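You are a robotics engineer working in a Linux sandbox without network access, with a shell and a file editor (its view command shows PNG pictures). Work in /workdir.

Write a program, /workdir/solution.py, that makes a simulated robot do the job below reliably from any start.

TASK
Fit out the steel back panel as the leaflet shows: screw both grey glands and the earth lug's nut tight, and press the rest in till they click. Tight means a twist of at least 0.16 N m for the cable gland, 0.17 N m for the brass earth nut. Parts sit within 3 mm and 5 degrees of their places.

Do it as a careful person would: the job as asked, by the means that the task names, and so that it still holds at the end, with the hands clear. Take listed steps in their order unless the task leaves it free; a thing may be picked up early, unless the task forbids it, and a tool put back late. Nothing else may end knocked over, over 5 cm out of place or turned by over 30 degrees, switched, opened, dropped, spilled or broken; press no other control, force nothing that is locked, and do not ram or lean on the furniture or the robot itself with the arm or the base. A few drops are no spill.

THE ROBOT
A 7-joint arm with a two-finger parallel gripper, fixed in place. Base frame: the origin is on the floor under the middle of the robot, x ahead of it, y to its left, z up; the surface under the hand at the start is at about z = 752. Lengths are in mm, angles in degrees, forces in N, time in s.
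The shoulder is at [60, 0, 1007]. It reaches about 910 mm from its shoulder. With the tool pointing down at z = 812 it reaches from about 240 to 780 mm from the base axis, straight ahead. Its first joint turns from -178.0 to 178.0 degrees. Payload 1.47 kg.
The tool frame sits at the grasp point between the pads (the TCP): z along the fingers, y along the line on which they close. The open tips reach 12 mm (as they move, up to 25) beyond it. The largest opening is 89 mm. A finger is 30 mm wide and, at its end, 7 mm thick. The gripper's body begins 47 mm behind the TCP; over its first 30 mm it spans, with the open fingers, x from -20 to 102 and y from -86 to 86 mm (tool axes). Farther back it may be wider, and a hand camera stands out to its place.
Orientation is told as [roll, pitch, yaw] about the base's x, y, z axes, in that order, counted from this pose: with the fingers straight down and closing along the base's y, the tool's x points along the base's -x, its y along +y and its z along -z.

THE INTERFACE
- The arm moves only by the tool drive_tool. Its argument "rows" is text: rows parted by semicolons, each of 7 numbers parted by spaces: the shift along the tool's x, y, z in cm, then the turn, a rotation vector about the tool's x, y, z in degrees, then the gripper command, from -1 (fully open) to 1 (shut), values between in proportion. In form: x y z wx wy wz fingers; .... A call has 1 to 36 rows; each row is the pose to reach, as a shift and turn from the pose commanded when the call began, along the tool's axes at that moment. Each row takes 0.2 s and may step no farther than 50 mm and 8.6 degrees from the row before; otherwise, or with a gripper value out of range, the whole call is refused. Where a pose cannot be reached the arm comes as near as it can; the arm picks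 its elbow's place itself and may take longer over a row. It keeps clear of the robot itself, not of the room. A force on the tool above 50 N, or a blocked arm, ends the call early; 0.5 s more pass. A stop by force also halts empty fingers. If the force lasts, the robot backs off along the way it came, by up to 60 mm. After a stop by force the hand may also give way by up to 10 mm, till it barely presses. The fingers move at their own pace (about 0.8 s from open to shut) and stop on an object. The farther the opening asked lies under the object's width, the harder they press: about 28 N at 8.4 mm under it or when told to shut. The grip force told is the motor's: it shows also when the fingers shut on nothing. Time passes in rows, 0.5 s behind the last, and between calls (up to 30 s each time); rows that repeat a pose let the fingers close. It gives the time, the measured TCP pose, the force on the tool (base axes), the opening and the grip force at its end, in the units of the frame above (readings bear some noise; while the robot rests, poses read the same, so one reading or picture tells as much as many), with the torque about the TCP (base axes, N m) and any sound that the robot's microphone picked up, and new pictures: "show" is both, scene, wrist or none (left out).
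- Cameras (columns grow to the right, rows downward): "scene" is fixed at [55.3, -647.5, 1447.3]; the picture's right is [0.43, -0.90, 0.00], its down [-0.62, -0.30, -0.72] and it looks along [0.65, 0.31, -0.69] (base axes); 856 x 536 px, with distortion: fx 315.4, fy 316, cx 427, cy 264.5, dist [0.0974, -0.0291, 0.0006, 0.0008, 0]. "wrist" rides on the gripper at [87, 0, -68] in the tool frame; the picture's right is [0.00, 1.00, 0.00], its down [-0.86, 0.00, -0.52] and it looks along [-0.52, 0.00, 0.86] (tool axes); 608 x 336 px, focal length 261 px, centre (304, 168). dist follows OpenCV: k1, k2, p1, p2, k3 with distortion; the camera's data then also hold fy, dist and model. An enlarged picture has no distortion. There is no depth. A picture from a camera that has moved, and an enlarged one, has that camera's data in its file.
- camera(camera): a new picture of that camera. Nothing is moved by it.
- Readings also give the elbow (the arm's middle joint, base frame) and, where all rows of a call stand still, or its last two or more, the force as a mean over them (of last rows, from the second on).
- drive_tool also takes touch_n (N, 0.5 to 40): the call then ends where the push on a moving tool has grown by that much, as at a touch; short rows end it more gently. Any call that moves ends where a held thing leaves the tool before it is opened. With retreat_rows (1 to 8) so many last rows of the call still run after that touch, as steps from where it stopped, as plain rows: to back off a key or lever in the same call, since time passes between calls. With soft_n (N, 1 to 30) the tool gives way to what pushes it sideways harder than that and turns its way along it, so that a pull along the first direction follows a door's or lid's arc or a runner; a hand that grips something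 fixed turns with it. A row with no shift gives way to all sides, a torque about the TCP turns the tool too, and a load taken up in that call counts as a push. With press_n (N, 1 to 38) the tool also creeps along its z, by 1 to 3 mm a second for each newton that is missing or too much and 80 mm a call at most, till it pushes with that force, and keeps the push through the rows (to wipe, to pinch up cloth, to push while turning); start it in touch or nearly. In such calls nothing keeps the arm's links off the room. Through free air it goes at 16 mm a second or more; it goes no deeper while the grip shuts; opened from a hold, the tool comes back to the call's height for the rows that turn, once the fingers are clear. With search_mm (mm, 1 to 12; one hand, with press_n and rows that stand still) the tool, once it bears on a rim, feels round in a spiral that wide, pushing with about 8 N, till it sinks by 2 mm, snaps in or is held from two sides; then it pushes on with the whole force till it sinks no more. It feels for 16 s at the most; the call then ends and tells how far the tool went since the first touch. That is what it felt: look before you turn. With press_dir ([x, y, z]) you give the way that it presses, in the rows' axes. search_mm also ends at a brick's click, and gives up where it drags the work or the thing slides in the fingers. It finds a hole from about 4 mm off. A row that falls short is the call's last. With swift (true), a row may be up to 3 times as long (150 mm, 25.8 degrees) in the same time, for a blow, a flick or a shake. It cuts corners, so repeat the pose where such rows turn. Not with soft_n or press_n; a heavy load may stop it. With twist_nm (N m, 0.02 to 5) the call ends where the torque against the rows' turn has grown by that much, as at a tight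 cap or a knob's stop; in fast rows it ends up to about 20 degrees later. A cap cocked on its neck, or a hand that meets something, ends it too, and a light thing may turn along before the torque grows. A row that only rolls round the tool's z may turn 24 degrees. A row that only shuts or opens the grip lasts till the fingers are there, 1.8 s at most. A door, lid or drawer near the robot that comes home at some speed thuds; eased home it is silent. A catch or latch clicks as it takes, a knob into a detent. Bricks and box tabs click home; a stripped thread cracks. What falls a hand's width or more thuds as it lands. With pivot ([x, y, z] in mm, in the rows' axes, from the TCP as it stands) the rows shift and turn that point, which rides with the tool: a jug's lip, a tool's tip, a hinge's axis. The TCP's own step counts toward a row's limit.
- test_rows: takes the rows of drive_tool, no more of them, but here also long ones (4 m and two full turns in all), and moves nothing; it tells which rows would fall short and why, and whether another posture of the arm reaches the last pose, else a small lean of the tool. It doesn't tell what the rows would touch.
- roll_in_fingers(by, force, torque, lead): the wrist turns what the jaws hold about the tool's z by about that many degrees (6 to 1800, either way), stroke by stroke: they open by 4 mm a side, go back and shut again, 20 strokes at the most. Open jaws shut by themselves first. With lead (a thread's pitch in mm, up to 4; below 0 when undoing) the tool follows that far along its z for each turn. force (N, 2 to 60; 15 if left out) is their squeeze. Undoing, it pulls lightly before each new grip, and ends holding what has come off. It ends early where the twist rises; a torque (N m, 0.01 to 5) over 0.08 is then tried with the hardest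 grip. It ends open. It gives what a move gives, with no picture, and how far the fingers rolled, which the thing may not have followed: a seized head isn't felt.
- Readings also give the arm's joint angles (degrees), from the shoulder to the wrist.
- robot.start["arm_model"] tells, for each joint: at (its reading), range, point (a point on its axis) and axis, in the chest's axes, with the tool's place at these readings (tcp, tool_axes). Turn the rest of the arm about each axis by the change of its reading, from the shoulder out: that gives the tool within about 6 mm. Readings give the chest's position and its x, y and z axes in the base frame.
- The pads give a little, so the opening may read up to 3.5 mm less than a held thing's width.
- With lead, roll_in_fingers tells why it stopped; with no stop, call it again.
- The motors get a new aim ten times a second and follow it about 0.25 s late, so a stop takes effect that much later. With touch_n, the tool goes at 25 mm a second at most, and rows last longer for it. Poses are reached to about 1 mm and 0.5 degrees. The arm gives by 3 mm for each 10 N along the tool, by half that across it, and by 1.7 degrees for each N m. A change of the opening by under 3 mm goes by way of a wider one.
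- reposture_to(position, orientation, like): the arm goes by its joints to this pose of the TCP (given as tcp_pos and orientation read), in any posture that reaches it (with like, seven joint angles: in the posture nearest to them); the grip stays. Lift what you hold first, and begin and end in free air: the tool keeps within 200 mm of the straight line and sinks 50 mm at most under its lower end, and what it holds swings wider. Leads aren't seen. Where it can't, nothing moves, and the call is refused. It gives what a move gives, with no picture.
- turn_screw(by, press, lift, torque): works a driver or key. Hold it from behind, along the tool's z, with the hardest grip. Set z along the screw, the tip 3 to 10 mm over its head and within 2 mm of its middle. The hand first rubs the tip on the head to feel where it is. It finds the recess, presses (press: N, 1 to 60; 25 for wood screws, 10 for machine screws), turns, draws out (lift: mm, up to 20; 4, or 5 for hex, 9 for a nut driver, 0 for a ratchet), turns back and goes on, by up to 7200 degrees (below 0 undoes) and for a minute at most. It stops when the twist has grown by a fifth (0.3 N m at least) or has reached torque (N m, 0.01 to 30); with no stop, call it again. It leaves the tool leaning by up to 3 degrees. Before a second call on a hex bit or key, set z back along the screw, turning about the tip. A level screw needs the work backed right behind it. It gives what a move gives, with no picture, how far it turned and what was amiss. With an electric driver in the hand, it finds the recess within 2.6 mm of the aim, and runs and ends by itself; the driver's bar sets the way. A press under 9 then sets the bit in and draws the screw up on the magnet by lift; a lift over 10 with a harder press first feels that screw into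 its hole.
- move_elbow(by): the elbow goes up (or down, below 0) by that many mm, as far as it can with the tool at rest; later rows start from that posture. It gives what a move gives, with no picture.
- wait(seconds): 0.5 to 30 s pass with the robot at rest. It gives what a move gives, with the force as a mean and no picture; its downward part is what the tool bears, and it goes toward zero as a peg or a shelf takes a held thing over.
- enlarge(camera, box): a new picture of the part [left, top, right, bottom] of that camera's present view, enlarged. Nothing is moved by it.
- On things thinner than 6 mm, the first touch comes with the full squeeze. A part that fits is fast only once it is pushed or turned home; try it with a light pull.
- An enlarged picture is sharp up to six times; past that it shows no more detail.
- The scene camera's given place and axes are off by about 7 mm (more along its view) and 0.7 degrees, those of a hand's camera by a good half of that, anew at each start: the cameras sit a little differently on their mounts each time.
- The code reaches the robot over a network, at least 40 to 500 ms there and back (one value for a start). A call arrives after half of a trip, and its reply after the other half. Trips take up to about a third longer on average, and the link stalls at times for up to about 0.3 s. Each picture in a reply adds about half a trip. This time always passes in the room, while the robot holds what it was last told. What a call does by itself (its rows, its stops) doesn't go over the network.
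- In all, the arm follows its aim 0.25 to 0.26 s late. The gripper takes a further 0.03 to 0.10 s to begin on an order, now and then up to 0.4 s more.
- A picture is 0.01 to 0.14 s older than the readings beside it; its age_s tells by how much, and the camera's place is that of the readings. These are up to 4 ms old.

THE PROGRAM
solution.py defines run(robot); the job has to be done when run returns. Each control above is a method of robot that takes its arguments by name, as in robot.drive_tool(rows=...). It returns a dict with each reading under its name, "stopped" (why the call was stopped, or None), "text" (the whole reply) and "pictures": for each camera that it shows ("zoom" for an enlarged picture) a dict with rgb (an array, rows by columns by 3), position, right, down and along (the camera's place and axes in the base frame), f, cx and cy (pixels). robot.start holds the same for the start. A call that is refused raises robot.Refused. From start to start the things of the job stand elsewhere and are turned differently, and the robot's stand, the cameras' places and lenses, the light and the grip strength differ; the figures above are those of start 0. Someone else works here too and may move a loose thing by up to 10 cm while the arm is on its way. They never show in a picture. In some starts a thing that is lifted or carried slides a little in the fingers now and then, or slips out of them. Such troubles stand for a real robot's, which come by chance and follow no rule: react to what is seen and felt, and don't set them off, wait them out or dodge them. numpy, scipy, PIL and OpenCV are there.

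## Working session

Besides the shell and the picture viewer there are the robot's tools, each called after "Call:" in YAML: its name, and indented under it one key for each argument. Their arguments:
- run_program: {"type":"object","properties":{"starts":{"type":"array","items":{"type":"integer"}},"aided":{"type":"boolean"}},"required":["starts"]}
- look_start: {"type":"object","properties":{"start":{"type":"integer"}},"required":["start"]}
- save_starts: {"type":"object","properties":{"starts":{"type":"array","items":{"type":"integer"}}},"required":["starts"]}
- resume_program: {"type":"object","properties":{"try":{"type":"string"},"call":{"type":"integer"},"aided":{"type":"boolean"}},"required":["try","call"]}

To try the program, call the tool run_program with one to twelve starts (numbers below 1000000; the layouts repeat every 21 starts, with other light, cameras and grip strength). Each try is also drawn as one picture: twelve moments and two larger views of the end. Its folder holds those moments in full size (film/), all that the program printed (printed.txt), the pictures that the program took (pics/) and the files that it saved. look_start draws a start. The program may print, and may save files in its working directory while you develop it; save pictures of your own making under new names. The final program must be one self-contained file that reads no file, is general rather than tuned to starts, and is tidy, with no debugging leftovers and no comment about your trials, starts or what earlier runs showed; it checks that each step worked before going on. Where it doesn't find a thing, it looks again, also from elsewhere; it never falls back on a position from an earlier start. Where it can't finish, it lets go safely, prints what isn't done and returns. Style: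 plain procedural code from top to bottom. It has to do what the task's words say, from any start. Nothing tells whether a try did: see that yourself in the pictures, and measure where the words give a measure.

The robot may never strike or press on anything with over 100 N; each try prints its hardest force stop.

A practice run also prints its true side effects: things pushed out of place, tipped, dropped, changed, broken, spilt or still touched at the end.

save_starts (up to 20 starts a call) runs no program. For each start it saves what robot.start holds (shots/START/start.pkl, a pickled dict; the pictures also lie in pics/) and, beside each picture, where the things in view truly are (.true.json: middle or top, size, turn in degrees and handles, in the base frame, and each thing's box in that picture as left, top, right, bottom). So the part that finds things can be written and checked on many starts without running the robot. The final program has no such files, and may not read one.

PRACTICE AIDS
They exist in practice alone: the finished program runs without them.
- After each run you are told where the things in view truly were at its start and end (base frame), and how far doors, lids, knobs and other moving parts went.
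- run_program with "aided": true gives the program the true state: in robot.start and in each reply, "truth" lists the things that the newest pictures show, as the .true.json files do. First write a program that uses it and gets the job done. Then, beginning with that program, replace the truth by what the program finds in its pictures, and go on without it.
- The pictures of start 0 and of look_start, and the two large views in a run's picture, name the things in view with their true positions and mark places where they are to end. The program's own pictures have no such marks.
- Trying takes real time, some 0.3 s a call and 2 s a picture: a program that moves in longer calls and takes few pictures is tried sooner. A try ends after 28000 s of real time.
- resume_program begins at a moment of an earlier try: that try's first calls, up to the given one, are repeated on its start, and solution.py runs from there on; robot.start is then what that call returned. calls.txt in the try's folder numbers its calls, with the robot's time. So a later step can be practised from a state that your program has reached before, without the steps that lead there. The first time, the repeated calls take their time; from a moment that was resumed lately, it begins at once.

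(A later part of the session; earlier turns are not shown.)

```bash
cd /workdir; cat > lib0.py <<'E'
import numpy as np, cv2, time
from scipy.spatial.transform import Rotation as Rot
R0=np.diag([-1.,1.,-1.])
def ori2R(o): return Rot.from_euler('xyz',o,degrees=True).as_matrix()@R0
def R2ori(R): return Rot.from_matrix(R@R0).as_euler('xyz',degrees=True)
class S: pass
def begin(robot):
    S.robot=robot; S.last=robot.start; S.p=np.array(robot.start['tcp_pos'],float); S.R=ori2R(robot.start['orientation']); S.g=-1
def note(r):
    S.last=r; return r
def sync():
    S.p=np.array(S.last['tcp_pos'],float); S.R=ori2R(S.last['orientation'])
def move(p=None,R=None,g=None,step=40,astep=8,hold=0,**kw):
    p=S.p if p is None else np.array(p,float); R=S.R if R is None else R
    if g is not None: S.g=g
    d=S.R.T@(p-S.p); w=Rot.from_matrix(S.R.T@R).as_rotvec(degrees=True)
    n=int(max(1,np.ceil(np.linalg.norm(d)/step),np.ceil(np.linalg.norm(w)/astep)))
    rows=[np.r_[d*k/n/10,w*k/n,S.g] for k in range(1,n+1)]
    rows+= [rows[-1]]*hold
    r=note(S.robot.drive_tool(rows='; '.join(' '.join(f'{v:.4f}' for v in x) for x in rows),**kw))
    S.p,S.R=p,R
    if r['stopped']: print('STOP',r['stopped']); sync()
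    return r
def save(name,pic):
    import pickle
    cv2.imwrite(name+'.png',pic['rgb'][...,::-1]); pickle.dump({k:v for k,v in pic.items() if k!='rgb'},open(name+'.pkl','wb'))
E
cat > e1.py <<'E'
def run(robot):
    begin(robot)
    r=move([480,230,1000],ori2R([0,-25,0]),show='wrist'); print(r['text'])
    r=robot.enlarge(camera='wrist',box=[152,50,456,218]); print(r['text']); print({k:v for k,v in r['pictures']['zoom'].items() if k!='rgb'}, r['pictures']['zoom']['rgb'].shape)
    r=move([560,230,900],ori2R([0,-25,0]),show='wrist'); print(r['text'])
    for b in ([100,0,304,130],[304,0,508,130],[100,100,304,230],[304,100,508,230],[0,0,608,336],[200,100,300,200]):
        r=robot.enlarge(camera='wrist',box=b); print({k:v for k,v in r['pictures']['zoom'].items() if k!='rgb'}, r['pictures']['zoom']['rgb'].shape, r.get('clock'))
    r=robot.enlarge(camera='scene',box=[235,120,375,240]);print({k:v for k,v in r['pictures']['zoom'].items() if k!='rgb'}, r['pictures']['zoom']['rgb'].shape)
E
cat lib0.py e1.py > solution.py
```

```text
(no output)
```

Call:
run_program:
  starts: [0]
  aided: true

```text
start 0: the program ran to its end; ended at 9 s after 10 calls; force stops 0; side effects: none; picture: runs/003_start0/film.png
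truly, at the start (base frame, mm): earth lug middle [570.0, -83.0, 767.0], turned -90.0 degrees; rubber buffer middle [574.0, 610.0, 750.0], turned -172.0 degrees; rubber buffer middle [295.0, 516.0, 750.0], turned -77.0 degrees; rubber buffer middle [656.0, 485.0, 750.0], turned 167.0 degrees; rubber buffer middle [298.0, 567.0, 750.0], turned 2.0 degrees; stepped grommet middle [614.0, 308.0, 755.0], turned -106.0 degrees; stepped grommet middle [456.0, 647.0, 752.0], turned 127.0 degrees; stepped grommet middle [472.0, 421.0, 764.0], turned -169.0 degrees; cable clip middle [315.0, 159.0, 751.0], turned 51.0 degrees; cable clip middle [316.0, -185.0, 751.0], turned 45.0 degrees; cable clip middle [613.0, -109.0, 751.0], turned -1.0 degrees; vent grille middle [298.0, 337.0, 748.0], turned -64.0 degrees; green signal lamp middle [301.0, -16.0, 754.0], turned -25.0 degrees; red signal lamp middle [611.0, 97.0, 754.0], turned -141.0 degrees; cable gland middle [617.0, -156.0, 758.0], turned -99.0 degrees; cable gland middle [769.0, -112.0, 758.0], turned -24.0 degrees
truly, at the end (base frame, mm): earth lug middle [570.0, -83.0, 767.0], turned -90.0 degrees; rubber buffer middle [574.0, 610.0, 750.0], turned -172.0 degrees; rubber buffer middle [295.0, 516.0, 750.0], turned -77.0 degrees; rubber buffer middle [656.0, 485.0, 750.0], turned 167.0 degrees; rubber buffer middle [298.0, 567.0, 750.0], turned 2.0 degrees; stepped grommet middle [614.0, 308.0, 755.0], turned -106.0 degrees; stepped grommet middle [456.0, 647.0, 752.0], turned 127.0 degrees; stepped grommet middle [472.0, 421.0, 764.0], turned -169.0 degrees; cable clip middle [315.0, 159.0, 751.0], turned 51.0 degrees; cable clip middle [316.0, -185.0, 751.0], turned 45.0 degrees; cable clip middle [613.0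, -109.0, 751.0], turned -1.0 degrees; vent grille middle [298.0, 337.0, 748.0], turned -64.0 degrees; green signal lamp middle [301.0, -16.0, 754.0], turned -25.0 degrees; red signal lamp middle [611.0, 97.0, 754.0], turned -141.0 degrees; cable gland middle [617.0, -156.0, 758.0], turned -99.0 degrees; cable gland middle [769.0, -112.0, 758.0], turned -24.0 degrees
0], [0.0001, 0.0, 1.0]]
2.00 times; it has an f, cx and cy of its own
{'position': array([ 373.5,  231.7, 1025.1]), 'right': array([ 0.0018,  1.    , -0.0023]), 'down': array([0.5566, 0.0009, 0.8307]), 'along': array([ 0.8308, -0.0028, -0.5566]), 'f': 522.1, 'cx': 304.0, 'cy': 236.0, 'age_s': 0.042} (336, 608, 3)
clock: 4.4
tcp_pos: [559.6, 231.4, 899.7]
orientation: [-0.1, -25.0, -0.1]
ft_force: [0.2, 0.6, -0.3]
moment: [-0.03, -0.01, -0.01]
opening: 88.6
grip_force: 0.1
joint angles: [32.3, 8.2, -5.9, 126.9, -25.3, 24.5, -132.0]
elbow: [142.1, 44.7, 1288.7]
joints allow a turn about the tool's z of: [360.0, -40.0]
chest position: [0.0, -0.1, 1007.0]
chest axes: [[1.0, 0.0, 0.0], [0.0, 1.0, 0.0], [0.0, 0.0, 1.0]]
{'position': array([451.7, 231.7, 923.7]), 'right': array([ 0.002 ,  1.    , -0.0021]), 'down': array([5.567e-01, 6.000e-04, 8.307e-01]), 'along': array([ 0.8307, -0.0029, -0.5567]), 'f': 674.8, 'cx': 567.6, 'cy': 434.2, 'age_s': 0.034} (336, 608, 3) None
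{'position': array([451.7, 231.7, 923.8]), 'right': array([ 0.002,  1.   , -0.002]), 'down': array([5.566e-01, 6.000e-04, 8.308e-01]), 'along': array([ 0.8308, -0.0028, -0.5566]), 'f': 674.8, 'cx': 40.4, 'cy': 434.2, 'age_s': 0.031} (336, 608, 3) None
{'position': array([451.7, 231.7, 923.7]), 'right': array([ 0.002 ,  1.    , -0.0021]), 'down': array([5.566e-01, 6.000e-04, 8.308e-01]), 'along': array([ 0.8308, -0.0029, -0.5566]), 'f': 674.8, 'cx': 567.6, 'cy': 175.8, 'age_s': 0.044} (336, 608, 3) None
{'position': array([451.7, 231.7, 923.7]), 'right': array([ 0.002,  1.   , -0.002]), 'down': array([5.566e-01, 6.000e-04, 8.308e-01]), 'along': array([ 0.8308, -0.0029, -0.5566]), 'f': 674.8, 'cx': 40.4, 'cy': 175.8, 'age_s': 0.034} (336, 608, 3) None
{'position': array([451.7, 231.7, 923.7]), 'right': array([ 0.0019,  1.    , -0.0021]), 'down': array([5.566e-01, 6.000e-04, 8.308e-01]), 'along': array([ 0.8308, -0.0028, -0.5566]), 'f': 261.1, 'cx': 304.0, 'cy': 168.0, 'age_s': 0.04} (336, 608, 3) None
{'position': array([451.7, 231.7, 923.7]), 'right': array([ 0.002 ,  1.    , -0.0021]), 'down': array([5.566e-01, 6.000e-04, 8.308e-01]), 'along': array([ 0.8308, -0.0029, -0.5566]), 'f': 877.2, 'cx': 485.4, 'cy': 228.5, 'age_s': 0.016} (336, 608, 3) None
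{'position': array([  55.3, -647.5, 1447.3]), 'right': array([ 0.4305, -0.9026,  0.    ]), 'down': array([-0.6223, -0.2968, -0.7243]), 'along': array([ 0.6538,  0.3118, -0.6895]), 'f': 1438.6, 'cx': 969.6, 'cy': 645.2, 'age_s': 0.045} (537, 856, 3)
```

```bash
cd /workdir; ls runs/003_start0 runs/003_start0/pics; cat runs/003_start0/calls.txt; head -c 2500 runs/003_start0/printed.txt; python3 -c "
import cv2,numpy as np,glob
f=sorted(glob.glob('runs/003_start0/pics/*zoom*.png'));print(f)
im=[cv2.imread(x) for x in f]
cv2.imwrite('viz/a.png',np.vstack([np.hstack(im[1:3]),np.hstack(im[3:5]),np.hstack([im[0],im[5]])]))
"
```

```text
runs/003_start0:
calls.txt
film
film.png
pics
printed.txt
solution.py

runs/003_start0/pics:
000_scene.json
000_scene.png
000_wrist.json
000_wrist.png
001_wrist.json
001_wrist.png
002_zoom.json
002_zoom.png
003_wrist.json
003_wrist.png
004_zoom.json
004_zoom.png
006_zoom.json
006_zoom.png
007_zoom.json
007_zoom.png
008_zoom.json
008_zoom.png
009_zoom.json
009_zoom.png
010_zoom.json
010_zoom.png
011_zoom.json
011_zoom.png
1 1.8 s drive_tool
2 2.4 s enlarge
3 4.4 s drive_tool
4 5.2 s enlarge
5 5.8 s enlarge
6 6.5 s enlarge
7 7.2 s enlarge
8 7.8 s enlarge
9 8.4 s enlarge
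10 9.1 s enlarge
clock: 1.8
tcp_pos: [480.6, 230.5, 1000.8]
orientation: [0.0, -25.0, -0.1]
ft_force: [0.5, -0.1, 1.2]
moment: [-0.01, 0.0, 0.01]
opening: 88.6
grip_force: 0.0
joint angles: [36.3, -13.0, -3.0, 132.6, -21.8, 41.2, -132.6]
elbow: [51.4, -11.7, 1301.9]
joints allow a turn about the tool's z of: [350.0, -40.0]
chest position: [0.1, -0.1, 1007.0]
chest axes: [[1.0, 0.0, -0.0001], [0.0, 1.0, 0.0], [0.0001, 0.0, 1.0]]
2.00 times; it has an f, cx and cy of its own
{'position': array([ 373.5,  231.7, 1025.1]), 'right': array([ 0.0018,  1.    , -0.0023]), 'down': array([0.5566, 0.0009, 0.8307]), 'along': array([ 0.8308, -0.0028, -0.5566]), 'f': 522.1, 'cx': 304.0, 'cy': 236.0, 'age_s': 0.042} (336, 608, 3)
clock: 4.4
tcp_pos: [559.6, 231.4, 899.7]
orientation: [-0.1, -25.0, -0.1]
ft_force: [0.2, 0.6, -0.3]
moment: [-0.03, -0.01, -0.01]
opening: 88.6
grip_force: 0.1
joint angles: [32.3, 8.2, -5.9, 126.9, -25.3, 24.5, -132.0]
elbow: [142.1, 44.7, 1288.7]
joints allow a turn about the tool's z of: [360.0, -40.0]
chest position: [0.0, -0.1, 1007.0]
chest axes: [[1.0, 0.0, 0.0], [0.0, 1.0, 0.0], [0.0, 0.0, 1.0]]
{'position': array([451.7, 231.7, 923.7]), 'right': array([ 0.002 ,  1.    , -0.0021]), 'down': array([5.567e-01, 6.000e-04, 8.307e-01]), 'along': array([ 0.8307, -0.0029, -0.5567]), 'f': 674.8, 'cx': 567.6, 'cy': 434.2, 'age_s': 0.034} (336, 608, 3) None
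{'position': array([451.7, 231.7, 923.8]), 'right': array([ 0.002,  1.   , -0.002]), 'down': array([5.566e-01, 6.000e-04, 8.308e-01]), 'along': array([ 0.8308, -0.0028, -0.5566]), 'f': 674.8, 'cx': 40.4, 'cy': 434.2, 'age_s': 0.031} (336, 608, 3) None
{'position': array([451.7, 231.7, 923.7]), 'right': array([ 0.002 ,  1.    , -0.0021]), 'down': array([5.566e-01, 6.000e-04, 8.308e-01]), 'along': array([ 0.8308, -0.0029, -0.5566]), 'f': 674.8, 'cx': 567.6, 'cy': 175.8, 'age_s': 0.044} (336, 608, 3) None
{'position': array([451.7, 231.7, 923.7]), 'right': array([ 0.002,  1.   , -0.002]), 'down': array([5.566e-01, 6.000e-04, 8.308e-01]), 'along': array([ 0.8308, -0.0029, -0.5566]), 'f': 674.8, 'cx': 40.4, 'cy': 175.8, 'age_s': 0.034} (336, 608, 3) None
{'position': array([451.7, 231.7, 923.7]), 'right': array([ 0.0019,  1.    , -0.0021]), 'down': array([5.566e-01, 6.000e-04, 8.308e-01]), 'along': array([ 0.8308, -0.0028, -0.5566]), 'f': 261.1, 'cx': 304.0, 'cy': 168.0, 'age_s': 0.04} (336, 608, 3) None
{'position': array([451.7, 231.7, 923.7]), 'right': array([ 0.002 ,  1.    , -0.0021]), 'down': array([5.566e-01, ['runs/003_start0/pics/002_zoom.png', 'runs/003_start0/pics/004_zoom.png', 'runs/003_start0/pics/006_zoom.png', 'runs/003_start0/pics/007_zoom.png', 'runs/003_start0/pics/008_zoom.png', 'runs/003_start0/pics/009_zoom.png', 'runs/003_start0/pics/010_zoom.png', 'runs/003_start0/pics/011_zoom.png']
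```

View /workdir/viz/a.png

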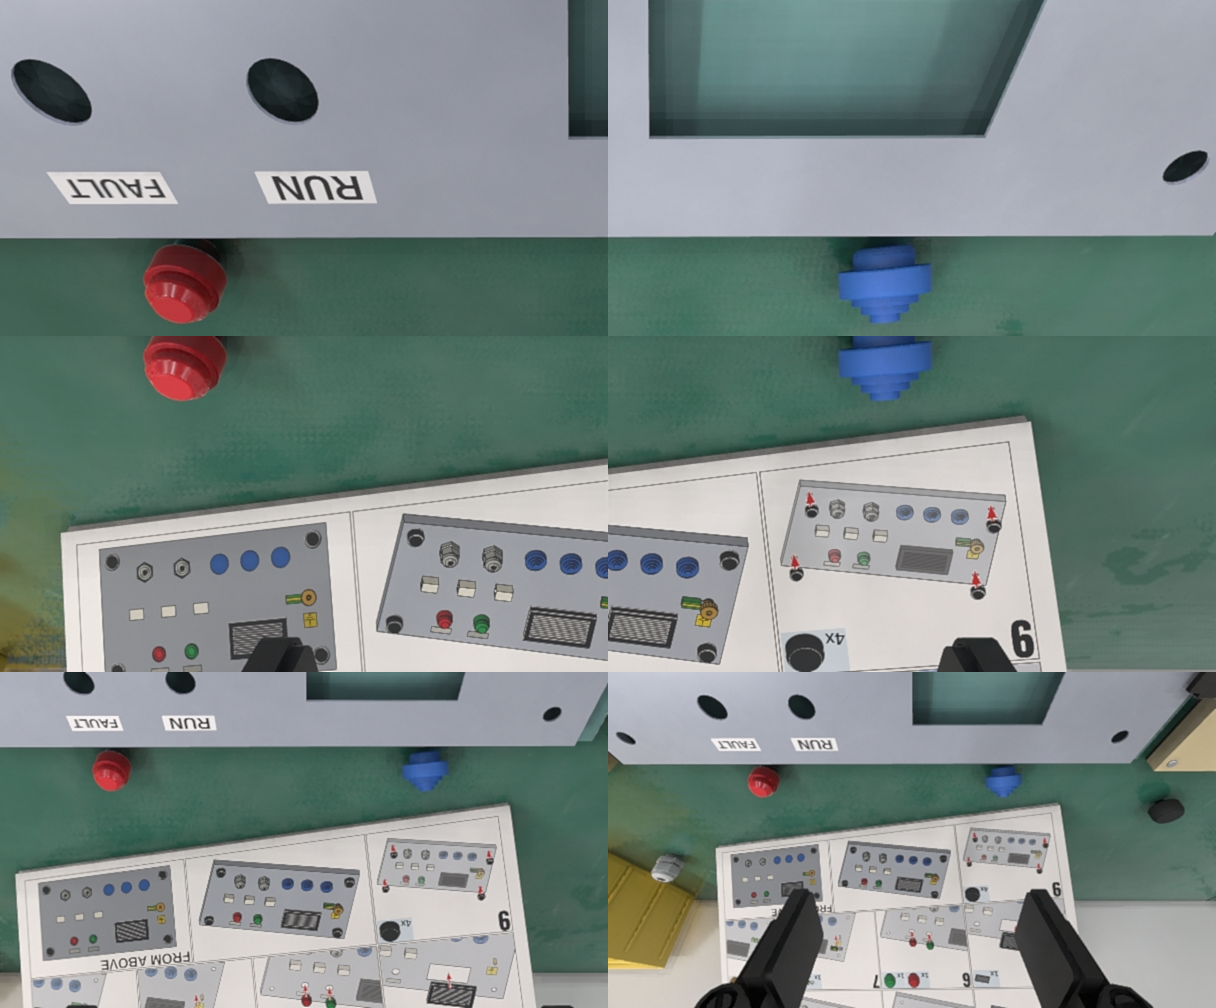

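```bash
cd /workdir; cat > e1.py <<'E'
def run(robot):
    begin(robot)
    r=move([520,230,1000],ori2R([0,-25,0]))
    r=move([560,215,1010],ori2R([0,-20,0]))
    r=move([560,215,990],ori2R([0,-10,0]),show='wrist')
    for x in range(4):
      for y in range(3):
        pass
    r=move([560,215,1000],ori2R([0,-50,0]),show='wrist')
    for b in ([150,0,304,85],[304,0,458,85],[150,85,304,170],[304,85,458,170],[150,170,304,255],[304,170,458,255]):
        r=robot.enlarge(camera='wrist',box=b)
E
cat lib0.py e1.py > solution.py
```

```text
(no output)
```

Call:
run_program:
  starts: [0]

```text
start 0: the program ran to its end; ended at 12 s after 10 calls; force stops 0; side effects: none; picture: runs/004_start0/film.png
truly, at the start (base frame, mm): earth lug middle [570.0, -83.0, 767.0], turned -90.0 degrees; rubber buffer middle [574.0, 610.0, 750.0], turned -172.0 degrees; rubber buffer middle [295.0, 516.0, 750.0], turned -77.0 degrees; rubber buffer middle [656.0, 485.0, 750.0], turned 167.0 degrees; rubber buffer middle [298.0, 567.0, 750.0], turned 2.0 degrees; stepped grommet middle [614.0, 308.0, 755.0], turned -106.0 degrees; stepped grommet middle [456.0, 647.0, 752.0], turned 127.0 degrees; stepped grommet middle [472.0, 421.0, 764.0], turned -169.0 degrees; cable clip middle [315.0, 159.0, 751.0], turned 51.0 degrees; cable clip middle [316.0, -185.0, 751.0], turned 45.0 degrees; cable clip middle [613.0, -109.0, 751.0], turned -1.0 degrees; vent grille middle [298.0, 337.0, 748.0], turned -64.0 degrees; green signal lamp middle [301.0, -16.0, 754.0], turned -25.0 degrees; red signal lamp middle [611.0, 97.0, 754.0], turned -141.0 degrees; cable gland middle [617.0, -156.0, 758.0], turned -99.0 degrees; cable gland middle [769.0, -112.0, 758.0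], turned -24.0 degrees
truly, at the end (base frame, mm): earth lug middle [570.0, -83.0, 767.0], turned -90.0 degrees; rubber buffer middle [574.0, 610.0, 750.0], turned -172.0 degrees; rubber buffer middle [295.0, 516.0, 750.0], turned -77.0 degrees; rubber buffer middle [656.0, 485.0, 750.0], turned 167.0 degrees; rubber buffer middle [298.0, 567.0, 750.0], turned 2.0 degrees; stepped grommet middle [614.0, 308.0, 755.0], turned -106.0 degrees; stepped grommet middle [456.0, 647.0, 752.0], turned 127.0 degrees; stepped grommet middle [472.0, 421.0, 764.0], turned -169.0 degrees; cable clip middle [315.0, 159.0, 751.0], turned 51.0 degrees; cable clip middle [316.0, -185.0, 751.0], turned 45.0 degrees; cable clip middle [613.0, -109.0, 751.0], turned -1.0 degrees; vent grille middle [298.0, 337.0, 748.0], turned -64.0 degrees; green signal lamp middle [301.0, -16.0, 754.0], turned -25.0 degrees; red signal lamp middle [611.0, 97.0, 754.0], turned -141.0 degrees; cable gland middle [617.0, -156.0, 758.0], turned -99.0 degrees; cable gland middle [769.0, -112.0, 758.0], turned -24.0 degrees
```

```bash
cd /workdir; cat > tile.py <<'E'
import cv2,numpy as np,glob,sys
# usage: tile.py out nx scale rot files...
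out,nx,sc,rot=sys.argv[1],int(sys.argv[2]),float(sys.argv[3]),int(sys.argv[4])
f=sys.argv[5:]
im=[cv2.imread(x) for x in f]
h,w=im[0].shape[:2]
im=[cv2.resize(i,(int(w*sc),int(h*sc)),interpolation=cv2.INTER_AREA if sc<1 else cv2.INTER_CUBIC) for i in im]
if not rot:
    for i,n in zip(im,f): cv2.putText(i,n.split('/')[-1][:-4],(3,12),0,0.4,(0,255,255),1)
while len(im)%nx: im.append(np.zeros_like(im[0]))
o=np.vstack([np.hstack(im[k:k+nx]) for k in range(0,len(im),nx)])
if rot: o=o[::-1,::-1]
cv2.imwrite(out,o)
E
python3 tile.py viz/a.png 2 1.3 1 runs/004_start0/pics/*zoom.png
```

```text
(no output)
```

View /workdir/viz/a.png

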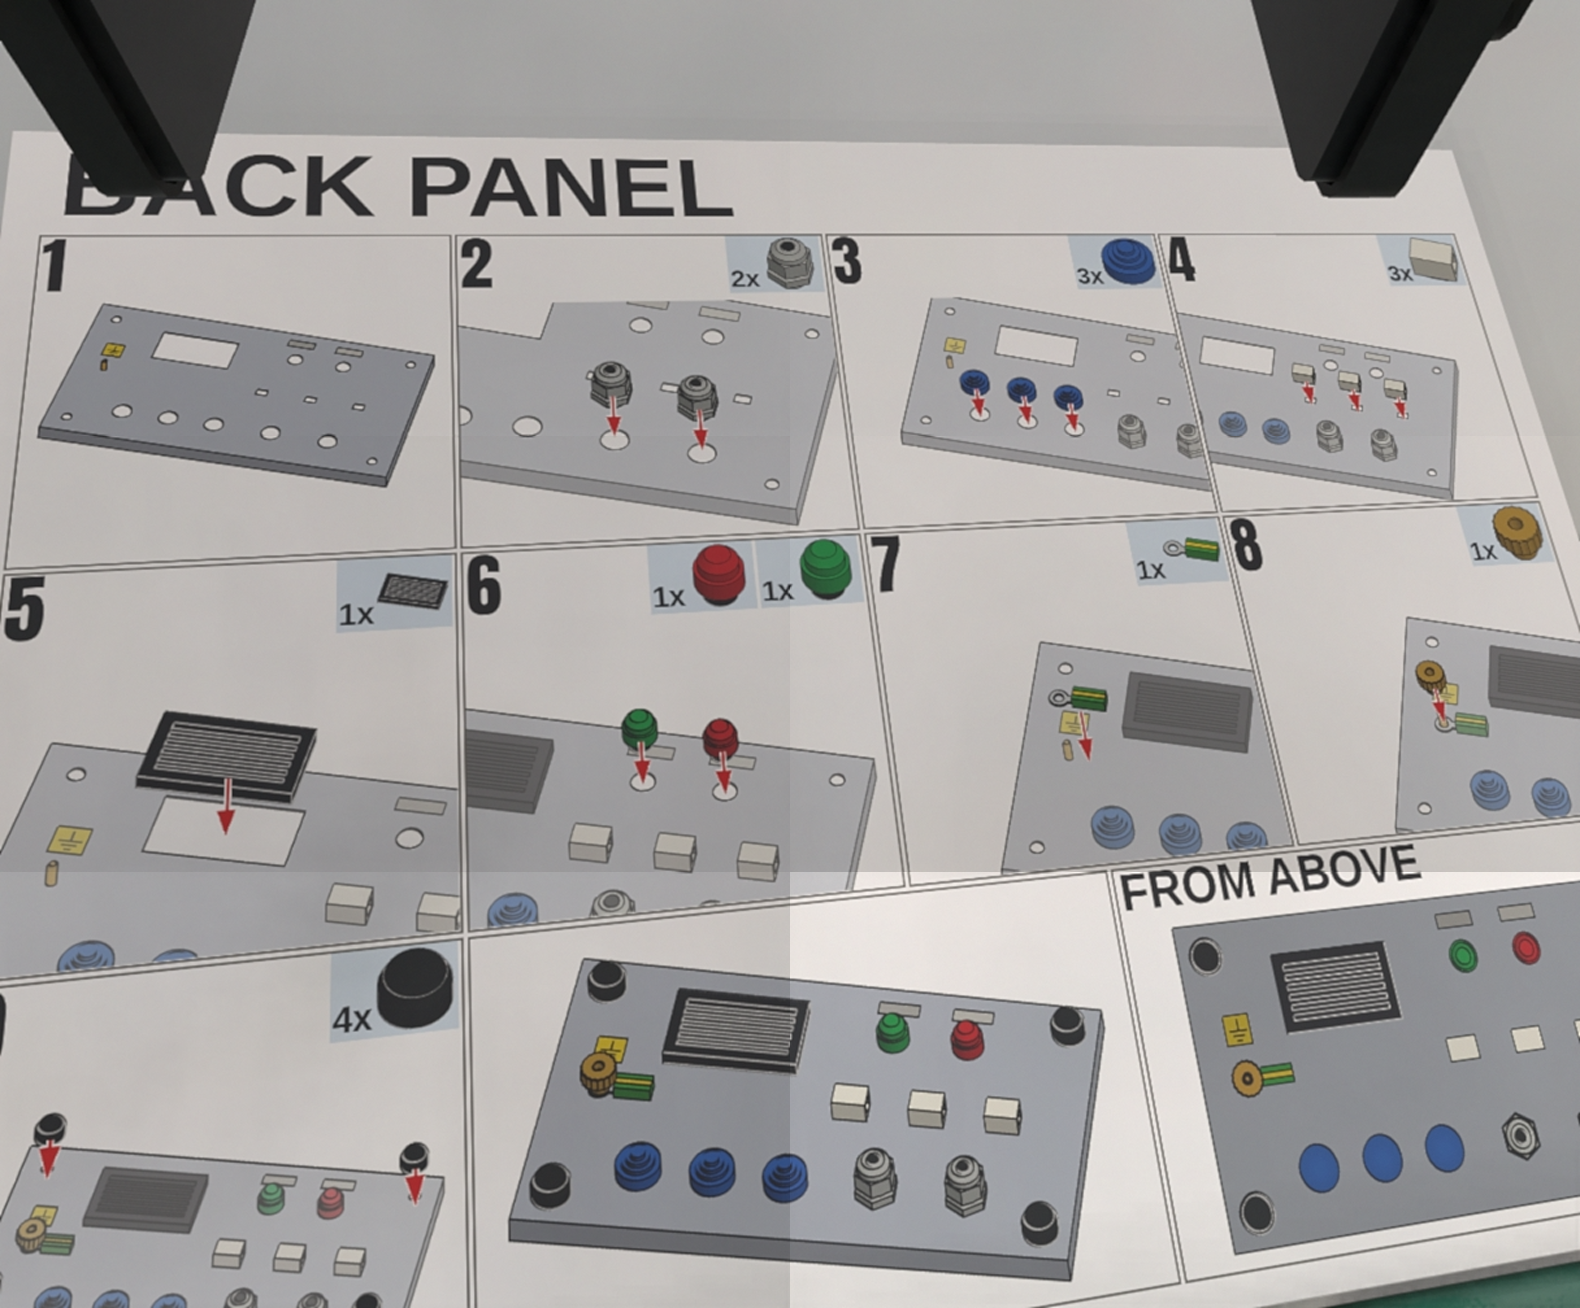

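```bash
cd /workdir
cat >> lib0.py <<'E'
CAM_P=np.array([87.,0,-68]); _a=np.arctan2(0.5166,0.8563)
CAM_R=np.array([[0,1,0],[-np.cos(_a),0,-np.sin(_a)],[-np.sin(_a),0,np.cos(_a)]]).T
def fk(q):
    m=S.robot.start['arm_model'] if not hasattr(S,'model') else S.model
    R=np.eye(3); t=np.zeros(3); ax=[]; pt=[]
    for a,p,d in zip(m['axis'],m['point'],np.array(q)-m['at']):
        a=np.array(a)/np.linalg.norm(a); p=np.array(p)
        ax.append(R@a); pt.append(R@p+t)
        Q=Rot.from_rotvec(a*d,degrees=True).as_matrix()
        t=t+R@(p-Q@p); R=R@Q
    o=np.array([0,0,1007.])
    return R@np.array(m['tcp'])+t+o, R@np.array(m['tool_axes']).T, np.array(ax), np.array(pt)+o
def ik(p,R):
    az=np.degrees(np.arctan2(p[1],p[0]-60))
    yaw=np.degrees(np.arctan2(R[1,1],R[0,1]))-90
    q0=np.array([az,10,0,90,0,80,(az-yaw+360)%360-180]); q=q0.copy()
    for i in range(60):
        pp,RR,ax,pt=fk(q)
        e=np.r_[(p-pp)/300,Rot.from_matrix(R@RR.T).as_rotvec()]
        J=np.vstack([np.cross(ax,pp-pt).T/300,ax.T])
        Ji=J.T@np.linalg.inv(J@J.T+1e-3*np.eye(6))
        n=np.zeros(7); n[2]=-np.radians(q[2])*0.5
        dq=Ji@e+(np.eye(7)-Ji@J)@n
        q=q+np.degrees(dq*min(1,0.4/np.abs(dq).max()))
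    return q,np.linalg.norm(e)
def goto(p,R):
    p=np.array(p,float); q,e=ik(p,R); q[6]=(q[6]+180)%360-180
    r=note(S.robot.reposture_to(position=[float(x) for x in p],orientation=[float(x) for x in R2ori(R)],like=[float(x) for x in q]))
    S.p,S.R=p,R
    print('goto',p.round(),R2ori(R).round(),'ik',q.round(),round(e,4),'got',r['joint angles'],r['tcp_pos'],r['orientation'],r['clock'],r['stopped'])
    return r
def view(target,dist,yaw,pitch):
    R=ori2R([0,pitch,yaw]); C=R@CAM_R
    return np.array(target)-C[:,2]*dist-R@CAM_P,R
def zoom(z,u=304,v=168):
    w,h=304/z,168/z
    u=min(max(u,w),608-w); v=min(max(v,h),336-h)
    return S.robot.enlarge(camera='wrist',box=[round(u-w),round(v-h),round(u+w),round(v+h)])['pictures']['zoom']
def proj(pic,P):
    d=np.array(P,float)-pic['position']
    return pic['cx']+pic['f']*(d@pic['right'])/(d@pic['along']), pic['cy']+pic['f']*(d@pic['down'])/(d@pic['along'])
def campic():
    p=np.array(S.last['tcp_pos']); R=ori2R(S.last['orientation']); C=R@CAM_R
    return dict(position=p+R@CAM_P,right=C[:,0],down=C[:,1],along=C[:,2],f=261.1,cx=304,cy=168)
E
cat > e1.py <<'E'
import pickle
def run(robot):
    begin(robot)
    out=[]
    for yaw,pitch,d in ((90,31,420),(180,31,420),(180,0,400),(270,31,420),(270,0,400),(120,10,330),(0,20,350)):
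        t=time.time()
        goto(*view([500,205,765],d,yaw,pitch)); t1=time.time()
        for P in ([500,110,765],[500,300,765]):
            pic=zoom(2.0,*proj(campic(),P)); out.append((S.last['tcp_pos'],S.last['orientation'],pic))
        print(t1-t,time.time()-t1)
    pickle.dump(out,open('cal.pkl','wb'))
E
cat lib0.py e1.py > solution.py
```

```text
(no output)
```

Call:
run_program:
  starts: [0]
  aided: true

```text
start 0: the program ran to its end; ended at 37 s after 21 calls; force stops 0; side effects: none; picture: runs/005_start0/film.png
truly, at the start (base frame, mm): earth lug middle [570.0, -83.0, 767.0], turned -90.0 degrees; rubber buffer middle [574.0, 610.0, 750.0], turned -172.0 degrees; rubber buffer middle [295.0, 516.0, 750.0], turned -77.0 degrees; rubber buffer middle [656.0, 485.0, 750.0], turned 167.0 degrees; rubber buffer middle [298.0, 567.0, 750.0], turned 2.0 degrees; stepped grommet middle [614.0, 308.0, 755.0], turned -106.0 degrees; stepped grommet middle [456.0, 647.0, 752.0], turned 127.0 degrees; stepped grommet middle [472.0, 421.0, 764.0], turned -169.0 degrees; cable clip middle [315.0, 159.0, 751.0], turned 51.0 degrees; cable clip middle [316.0, -185.0, 751.0], turned 45.0 degrees; cable clip middle [613.0, -109.0, 751.0], turned -1.0 degrees; vent grille middle [298.0, 337.0, 748.0], turned -64.0 degrees; green signal lamp middle [301.0, -16.0, 754.0], turned -25.0 degrees; red signal lamp middle [611.0, 97.0, 754.0], turned -141.0 degrees; cable gland middle [617.0, -156.0, 758.0], turned -99.0 degrees; cable gland middle [769.0, -112.0, 758.0], turned -24.0 degrees
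truly, at the end (base frame, mm): earth lug middle [570.0, -83.0, 767.0], turned -90.0 degrees; rubber buffer middle [574.0, 610.0, 750.0], turned -172.0 degrees; rubber buffer middle [295.0, 516.0, 750.0], turned -77.0 degrees; rubber buffer middle [656.0, 485.0, 750.0], turned 167.0 degrees; rubber buffer middle [298.0, 567.0, 750.0], turned 2.0 degrees; stepped grommet middle [614.0, 308.0, 755.0], turned -106.0 degrees; stepped grommet middle [456.0, 647.0, 752.0], turned 127.0 degrees; stepped grommet middle [472.0, 421.0, 764.0], turned -169.0 degrees; cable clip middle [315.0, 159.0, 751.0], turned 51.0 degrees; cable clip middle [316.0, -185.0, 751.0], turned 45.0 degrees; cable clip middle [613.0, -109.0, 751.0], turned -1.0 degrees; vent grille middle [298.0, 337.0, 748.0], turned -64.0 degrees; green signal lamp middle [301.0, -16.0, 754.0], turned -25.0 degrees; red signal lamp middle [611.0, 97.0, 754.0], turned -141.0 degrees; cable gland middle [617.0, -156.0, 758.0], turned -99.0 degrees; cable gland middle [769.0, -112.0, 758.0], turned -24.0 degrees
goto [ 500.  244. 1082.] [ 0. 31. 90.] ik [ 41.  22.   0.  71. -24. 107. 128.] 0.0 got [43.1, 21.7, -2.8, 71.7, -23.3, 106.4, 127.5] [499.9, 243.0, 1082.0] [-0.1, 31.2, 90.0] 6.2 None
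2.838610887527466 2.4191887378692627
goto [ 461.  205. 1082.] [  0.  31. 180.] ik [ 34. -25.   0. 132. -22.  48.  45.] 0.0 got [32.0, -25.0, 1.3, 132.6, -21.8, 48.0, 44.6] [461.3, 204.6, 1081.4] [0.1, 31.0, 179.9] 10.5 None
1.502669334411621 1.8731770515441895
goto [ 620.  205. 1039.] [  0.   0. 180.] ik [20. 25.  0. 72. -0. 83. 20.] 0.0 got [19.9, 24.7, 0.5, 72.3, -0.3, 82.9, 20.2] [619.3, 205.1, 1039.6] [0.1, 0.1, -179.9] 14.3 None
1.5754144191741943 1.6561310291290283
goto [ 500.  166. 1082.] [  0.  31. -90.] ik [  6.  -7.  -0. 111.  32.  74. -92.] 0.0 got [7.7, -7.2, -1.2, 111.4, 32.0, 74.5, -92.2] [499.8, 166.0, 1082.6] [0.2, 31.0, -89.7] 19.0 None
1.7095119953155518 2.1470553874969482
goto [ 500.  325. 1039.] [  0.   0. -90.] ik [ 36.  14.   0.  88.  -0.  78. -54.] 0.0 got [35.9, 13.8, 0.6, 87.8, -0.3, 78.6, -53.4] [500.2, 324.8, 1039.3] [-0.1, -0.2, -90.1] 22.4 None
1.048553466796875 1.6365208625793457
goto [522. 166. 991.] [  0.  10. 120.] ik [ 24.   2.   0. 111. -11.  66.  88.] 0.0 got [29.3, 2.4, -5.4, 110.7, -10.6, 66.4, 88.2] [522.1, 165.8, 991.2] [0.2, 10.0, 120.0] 27.6 None
1.77288818359375 2.223858118057251
goto [ 491.  205. 1015.] [ 0. 20.  0.] ik [  22.   16.   -0.   87.    7.   95. -159.] 0.0 got [19.2, 16.2, 2.8, 87.1, 6.7, 95.4, -158.4] [491.1, 205.1, 1014.5] [0.0, 20.1, 0.0] 35.0 None
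2.5903055667877197 2.0519659519195557
```

```bash
cd /workdir; R=$(ls -d runs/* | tail -1); ls $R; python3 tile.py viz/a.png 3 1 0 $R/pics/*zoom.png
```

```text
cal.pkl
calls.txt
film
film.png
pics
printed.txt
solution.py
```

View /workdir/viz/a.png

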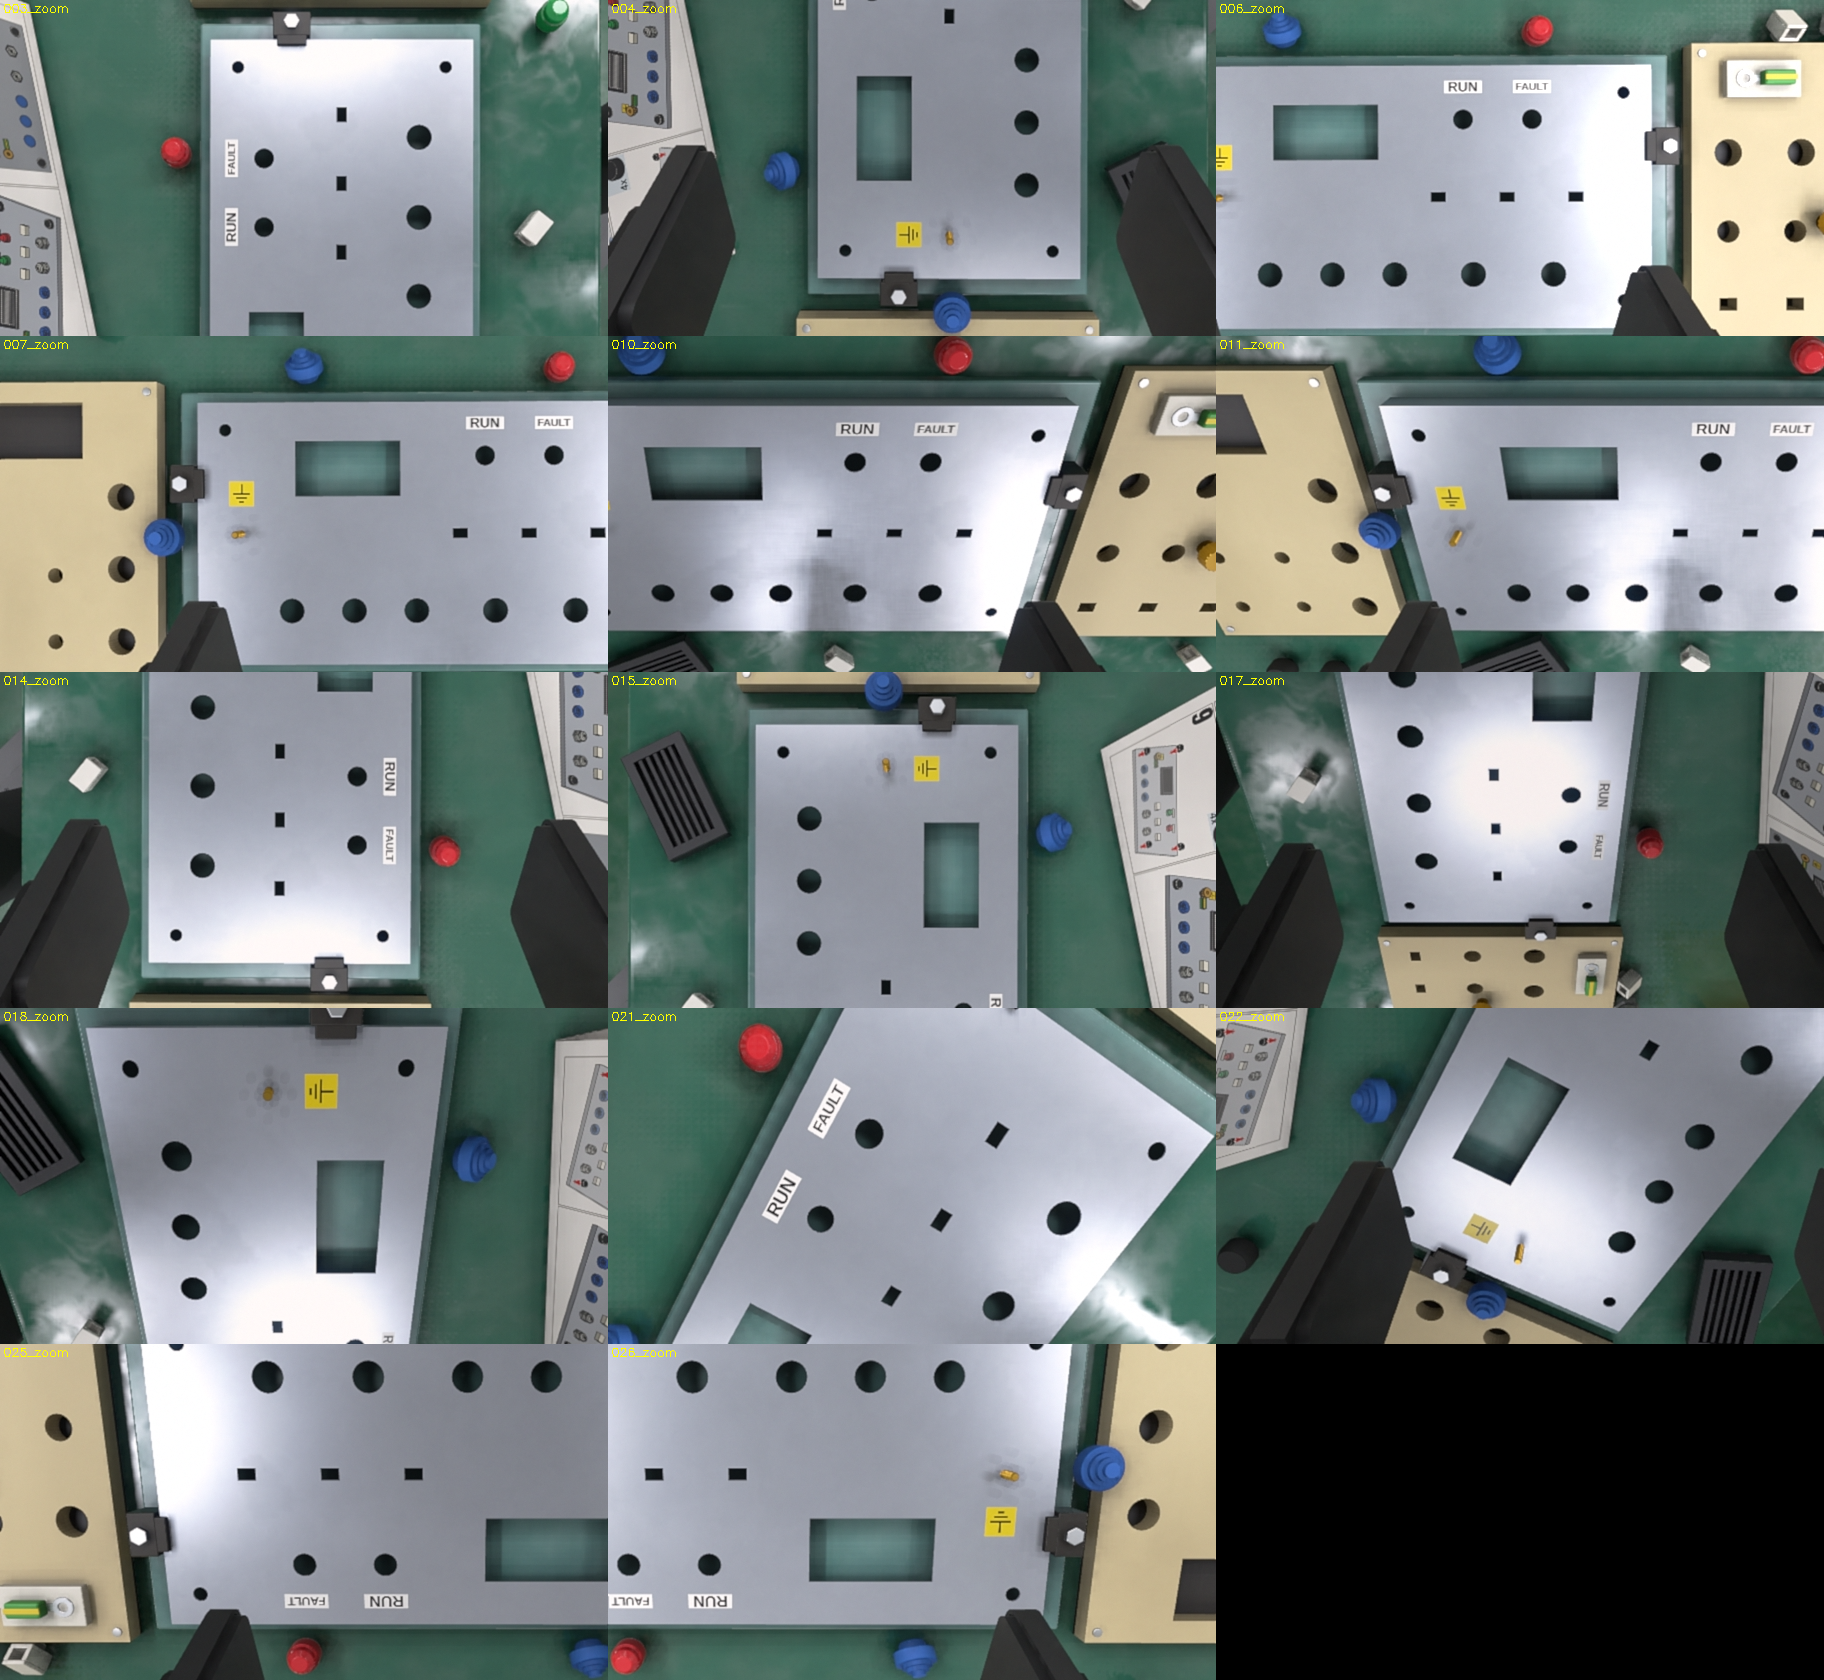

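```bash
cd /workdir; cat > ba0.py <<'E'
import pickle,cv2,numpy as np
from scipy.optimize import least_squares
from scipy.spatial.transform import Rotation as Rot
D=pickle.load(open('runs/005_start0/cal.pkl','rb'))
def cam(p,x):
    C=np.array([p['right'],p['down'],p['along']]).T
    u,_,vt=np.linalg.svd(C); C=u@vt
    return p['position']+C@x[:3], C@Rot.from_rotvec(x[3:6],degrees=True).as_matrix()
def back(p,uv,z,x=np.zeros(6)):
    o,C=cam(p,x); uv=np.array(uv,float)
    d=np.stack([(uv[...,0]-p['cx'])/p['f'],(uv[...,1]-p['cy'])/p['f'],np.ones(uv.shape[:-1])],-1)@C.T
    return o+d*((z-o[2])/d[...,2])[...,None]
obs=[]
for k,(tp,to,p) in enumerate(D):
    g=p['rgb'].astype(np.float32).mean(2)
    m=(g<95).astype(np.uint8)
    n,l,st,ce=cv2.connectedComponentsWithStats(m)
    for i in range(1,n):
        x,y,w,h,a=st[i]
        if a<40 or a>1500 or x<5 or y<5 or x+w>603 or y+h>331: continue
        mm=(l==i).astype(np.uint8)
        ring=(cv2.dilate(mm,np.ones((9,9)))-cv2.dilate(mm,np.ones((5,5))))>0
        c=p['rgb'][ring].astype(float)
        if c.mean(1).min()<110 or c[:,2].mean()<c[:,0].mean()-8: continue
        bg=np.median(g[ring]); fg=np.percentile(g[mm>0],70)
        wgt=np.clip((bg*0.92-g)/(bg*0.92-fg*1.1),0,1)*(cv2.dilate(mm,np.ones((5,5)))>0)
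        yy,xx=np.nonzero(wgt); W=wgt[yy,xx]
        uv=np.c_[xx,yy]+0.5
        P=back(p,uv,772); o=p['position']; 
        dep=(P-o)@p['along']; ar=dep**3/p['f']**2/(o[2]-772)
        c=(P*(W*ar)[:,None]).sum(0)/(W*ar).sum()
        d=c-o; u=np.array([p['cx']+p['f']*(d@p['right'])/(d@p['along']),p['cy']+p['f']*(d@p['down'])/(d@p['along'])])
        obs.append((k,u,c,(W*ar).sum()))
cl=[];idx=[]
for k,u,c,a in obs:
    for j,q in enumerate(cl):
        if np.linalg.norm(q-c[:2])<18: idx.append(j);break
    else: cl.append(c[:2]); idx.append(len(cl)-1)
idx=np.array(idx); print(len(obs),len(cl))
def res(x):
    H=x[8:].reshape(-1,2); r=[]
    for (k,u,c,a),j in zip(obs,idx):
        p=dict(D[k][2]); p['f']=p['f']*(1+x[7]*1e-3*FF)
        r.append(back(p,u,x[6],x[:6])[:2]-H[j])
    return np.ravel(r)
for FF in (0,1):
    s=least_squares(res,np.r_[np.zeros(6),772,0,np.ravel(cl)],loss='soft_l1',f_scale=0.3)
    print(s.x[:8].round(3),np.sqrt(np.mean(s.fun**2)))
    r=s.fun.reshape(-1,2)
    for k in range(len(D)): print(k,r[[o[0]==k for o in obs]].mean(0).round(2),r[[o[0]==k for o in obs]].std(0).round(2),end='; ')
    print()
    if FF==0:
      H=s.x[8:].reshape(-1,2); np.save('cal0.npy',s.x[:7])
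      for j in np.argsort(H[:,0]//15*1000+H[:,1]):
        A=np.median([o[3] for o,i in zip(obs,idx) if i==j]); print(H[j].round(2),(idx==j).sum(),'area',A.round(1),'dia',(2*np.sqrt(A/np.pi)).round(2))
E
python3 ba0.py
```

```text
148 22
[-2.52600e+00  7.64000e-01 -9.06000e-01 -3.30000e-02 -2.68000e-01
 -1.60000e-01  7.69948e+02 -1.44314e+02] 2.1303704798847267
0 [0.   0.89] [0.58 4.62]; 1 [-0.06  2.64] [0.17 5.31]; 2 [-0.01  0.1 ] [0.04 0.04]; 3 [-0.04  0.17] [0.04 0.05]; 4 [0.15 0.02] [0.08 0.1 ]; 5 [ 0.13 -0.02] [0.04 0.08]; 6 [ 0.04 -0.71] [0.06 2.21]; 7 [-0.02 -0.04] [0.07 3.79]; 8 [ 0.18 -1.83] [0.28 4.54]; 9 [0.2  0.26] [0.43 3.25]; 10 [-0.16  0.22] [0.05 0.1 ]; 11 [ 0.01 -0.01] [0.06 0.13]; 12 [-0.18  0.03] [0.06 0.06]; 13 [-0.28 -0.04] [0.1 0.1]; 
[336.9  186.73] 2 area 421.6 dia 23.17
[392.98  32.89] 5 area 64.2 dia 9.04
[392.21 366.61] 5 area 66.0 dia 9.16
[413.71  88.67] 9 area 289.1 dia 19.18
[413.54 152.25] 11 area 290.3 dia 19.23
[413.41 214.75] 13 area 287.1 dia 19.12
[413.26 264.45] 10 area 288.3 dia 19.16
[413.16 314.07] 9 area 287.3 dia 19.13
[475.36  70.95] 7 area 83.8 dia 10.33
[475.2  125.59] 10 area 82.5 dia 10.25
[475.07 180.18] 14 area 80.1 dia 10.1
[536.86 105.9 ] 10 area 178.6 dia 15.08
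[536.7  160.53] 10 area 179.0 dia 15.1
[557.99  33.34] 6 area 64.6 dia 9.07
[557.   367.08] 6 area 66.3 dia 9.19
[714.34 110.23] 1 area 40.9 dia 7.22
[714.14 189.42] 3 area 93.6 dia 10.92
[711.77 213.47] 9 area 72.7 dia 9.62
[711.28 237.33] 4 area 74.6 dia 9.75
[728.97  68.87] 2 area 74.8 dia 9.76
[723.98  92.56] 1 area 73.8 dia 9.7
[736.33   5.5 ] 1 area 38.4 dia 6.99
[-2.51600e+00  5.94000e-01 -7.94000e-01 -5.60000e-02 -2.66000e-01
 -1.85000e-01  7.69824e+02  5.24000e+00] 2.1193260846879487
0 [0.01 0.89] [0.58 4.6 ]; 1 [-0.06  2.63] [0.17 5.28]; 2 [-0.01  0.1 ] [0.04 0.05]; 3 [-0.04  0.17] [0.04 0.05]; 4 [0.13 0.03] [0.08 0.13]; 5 [ 0.11 -0.02] [0.05 0.09]; 6 [ 0.04 -0.71] [0.06 2.19]; 7 [-0.01 -0.04] [0.07 3.77]; 8 [ 0.19 -1.83] [0.28 4.52]; 9 [0.2  0.27] [0.44 3.23]; 10 [-0.16  0.18] [0.05 0.08]; 11 [ 0.05 -0.04] [0.08 0.16]; 12 [-0.19  0.03] [0.05 0.06]; 13 [-0.29 -0.04] [0.1  0.12]; 
```

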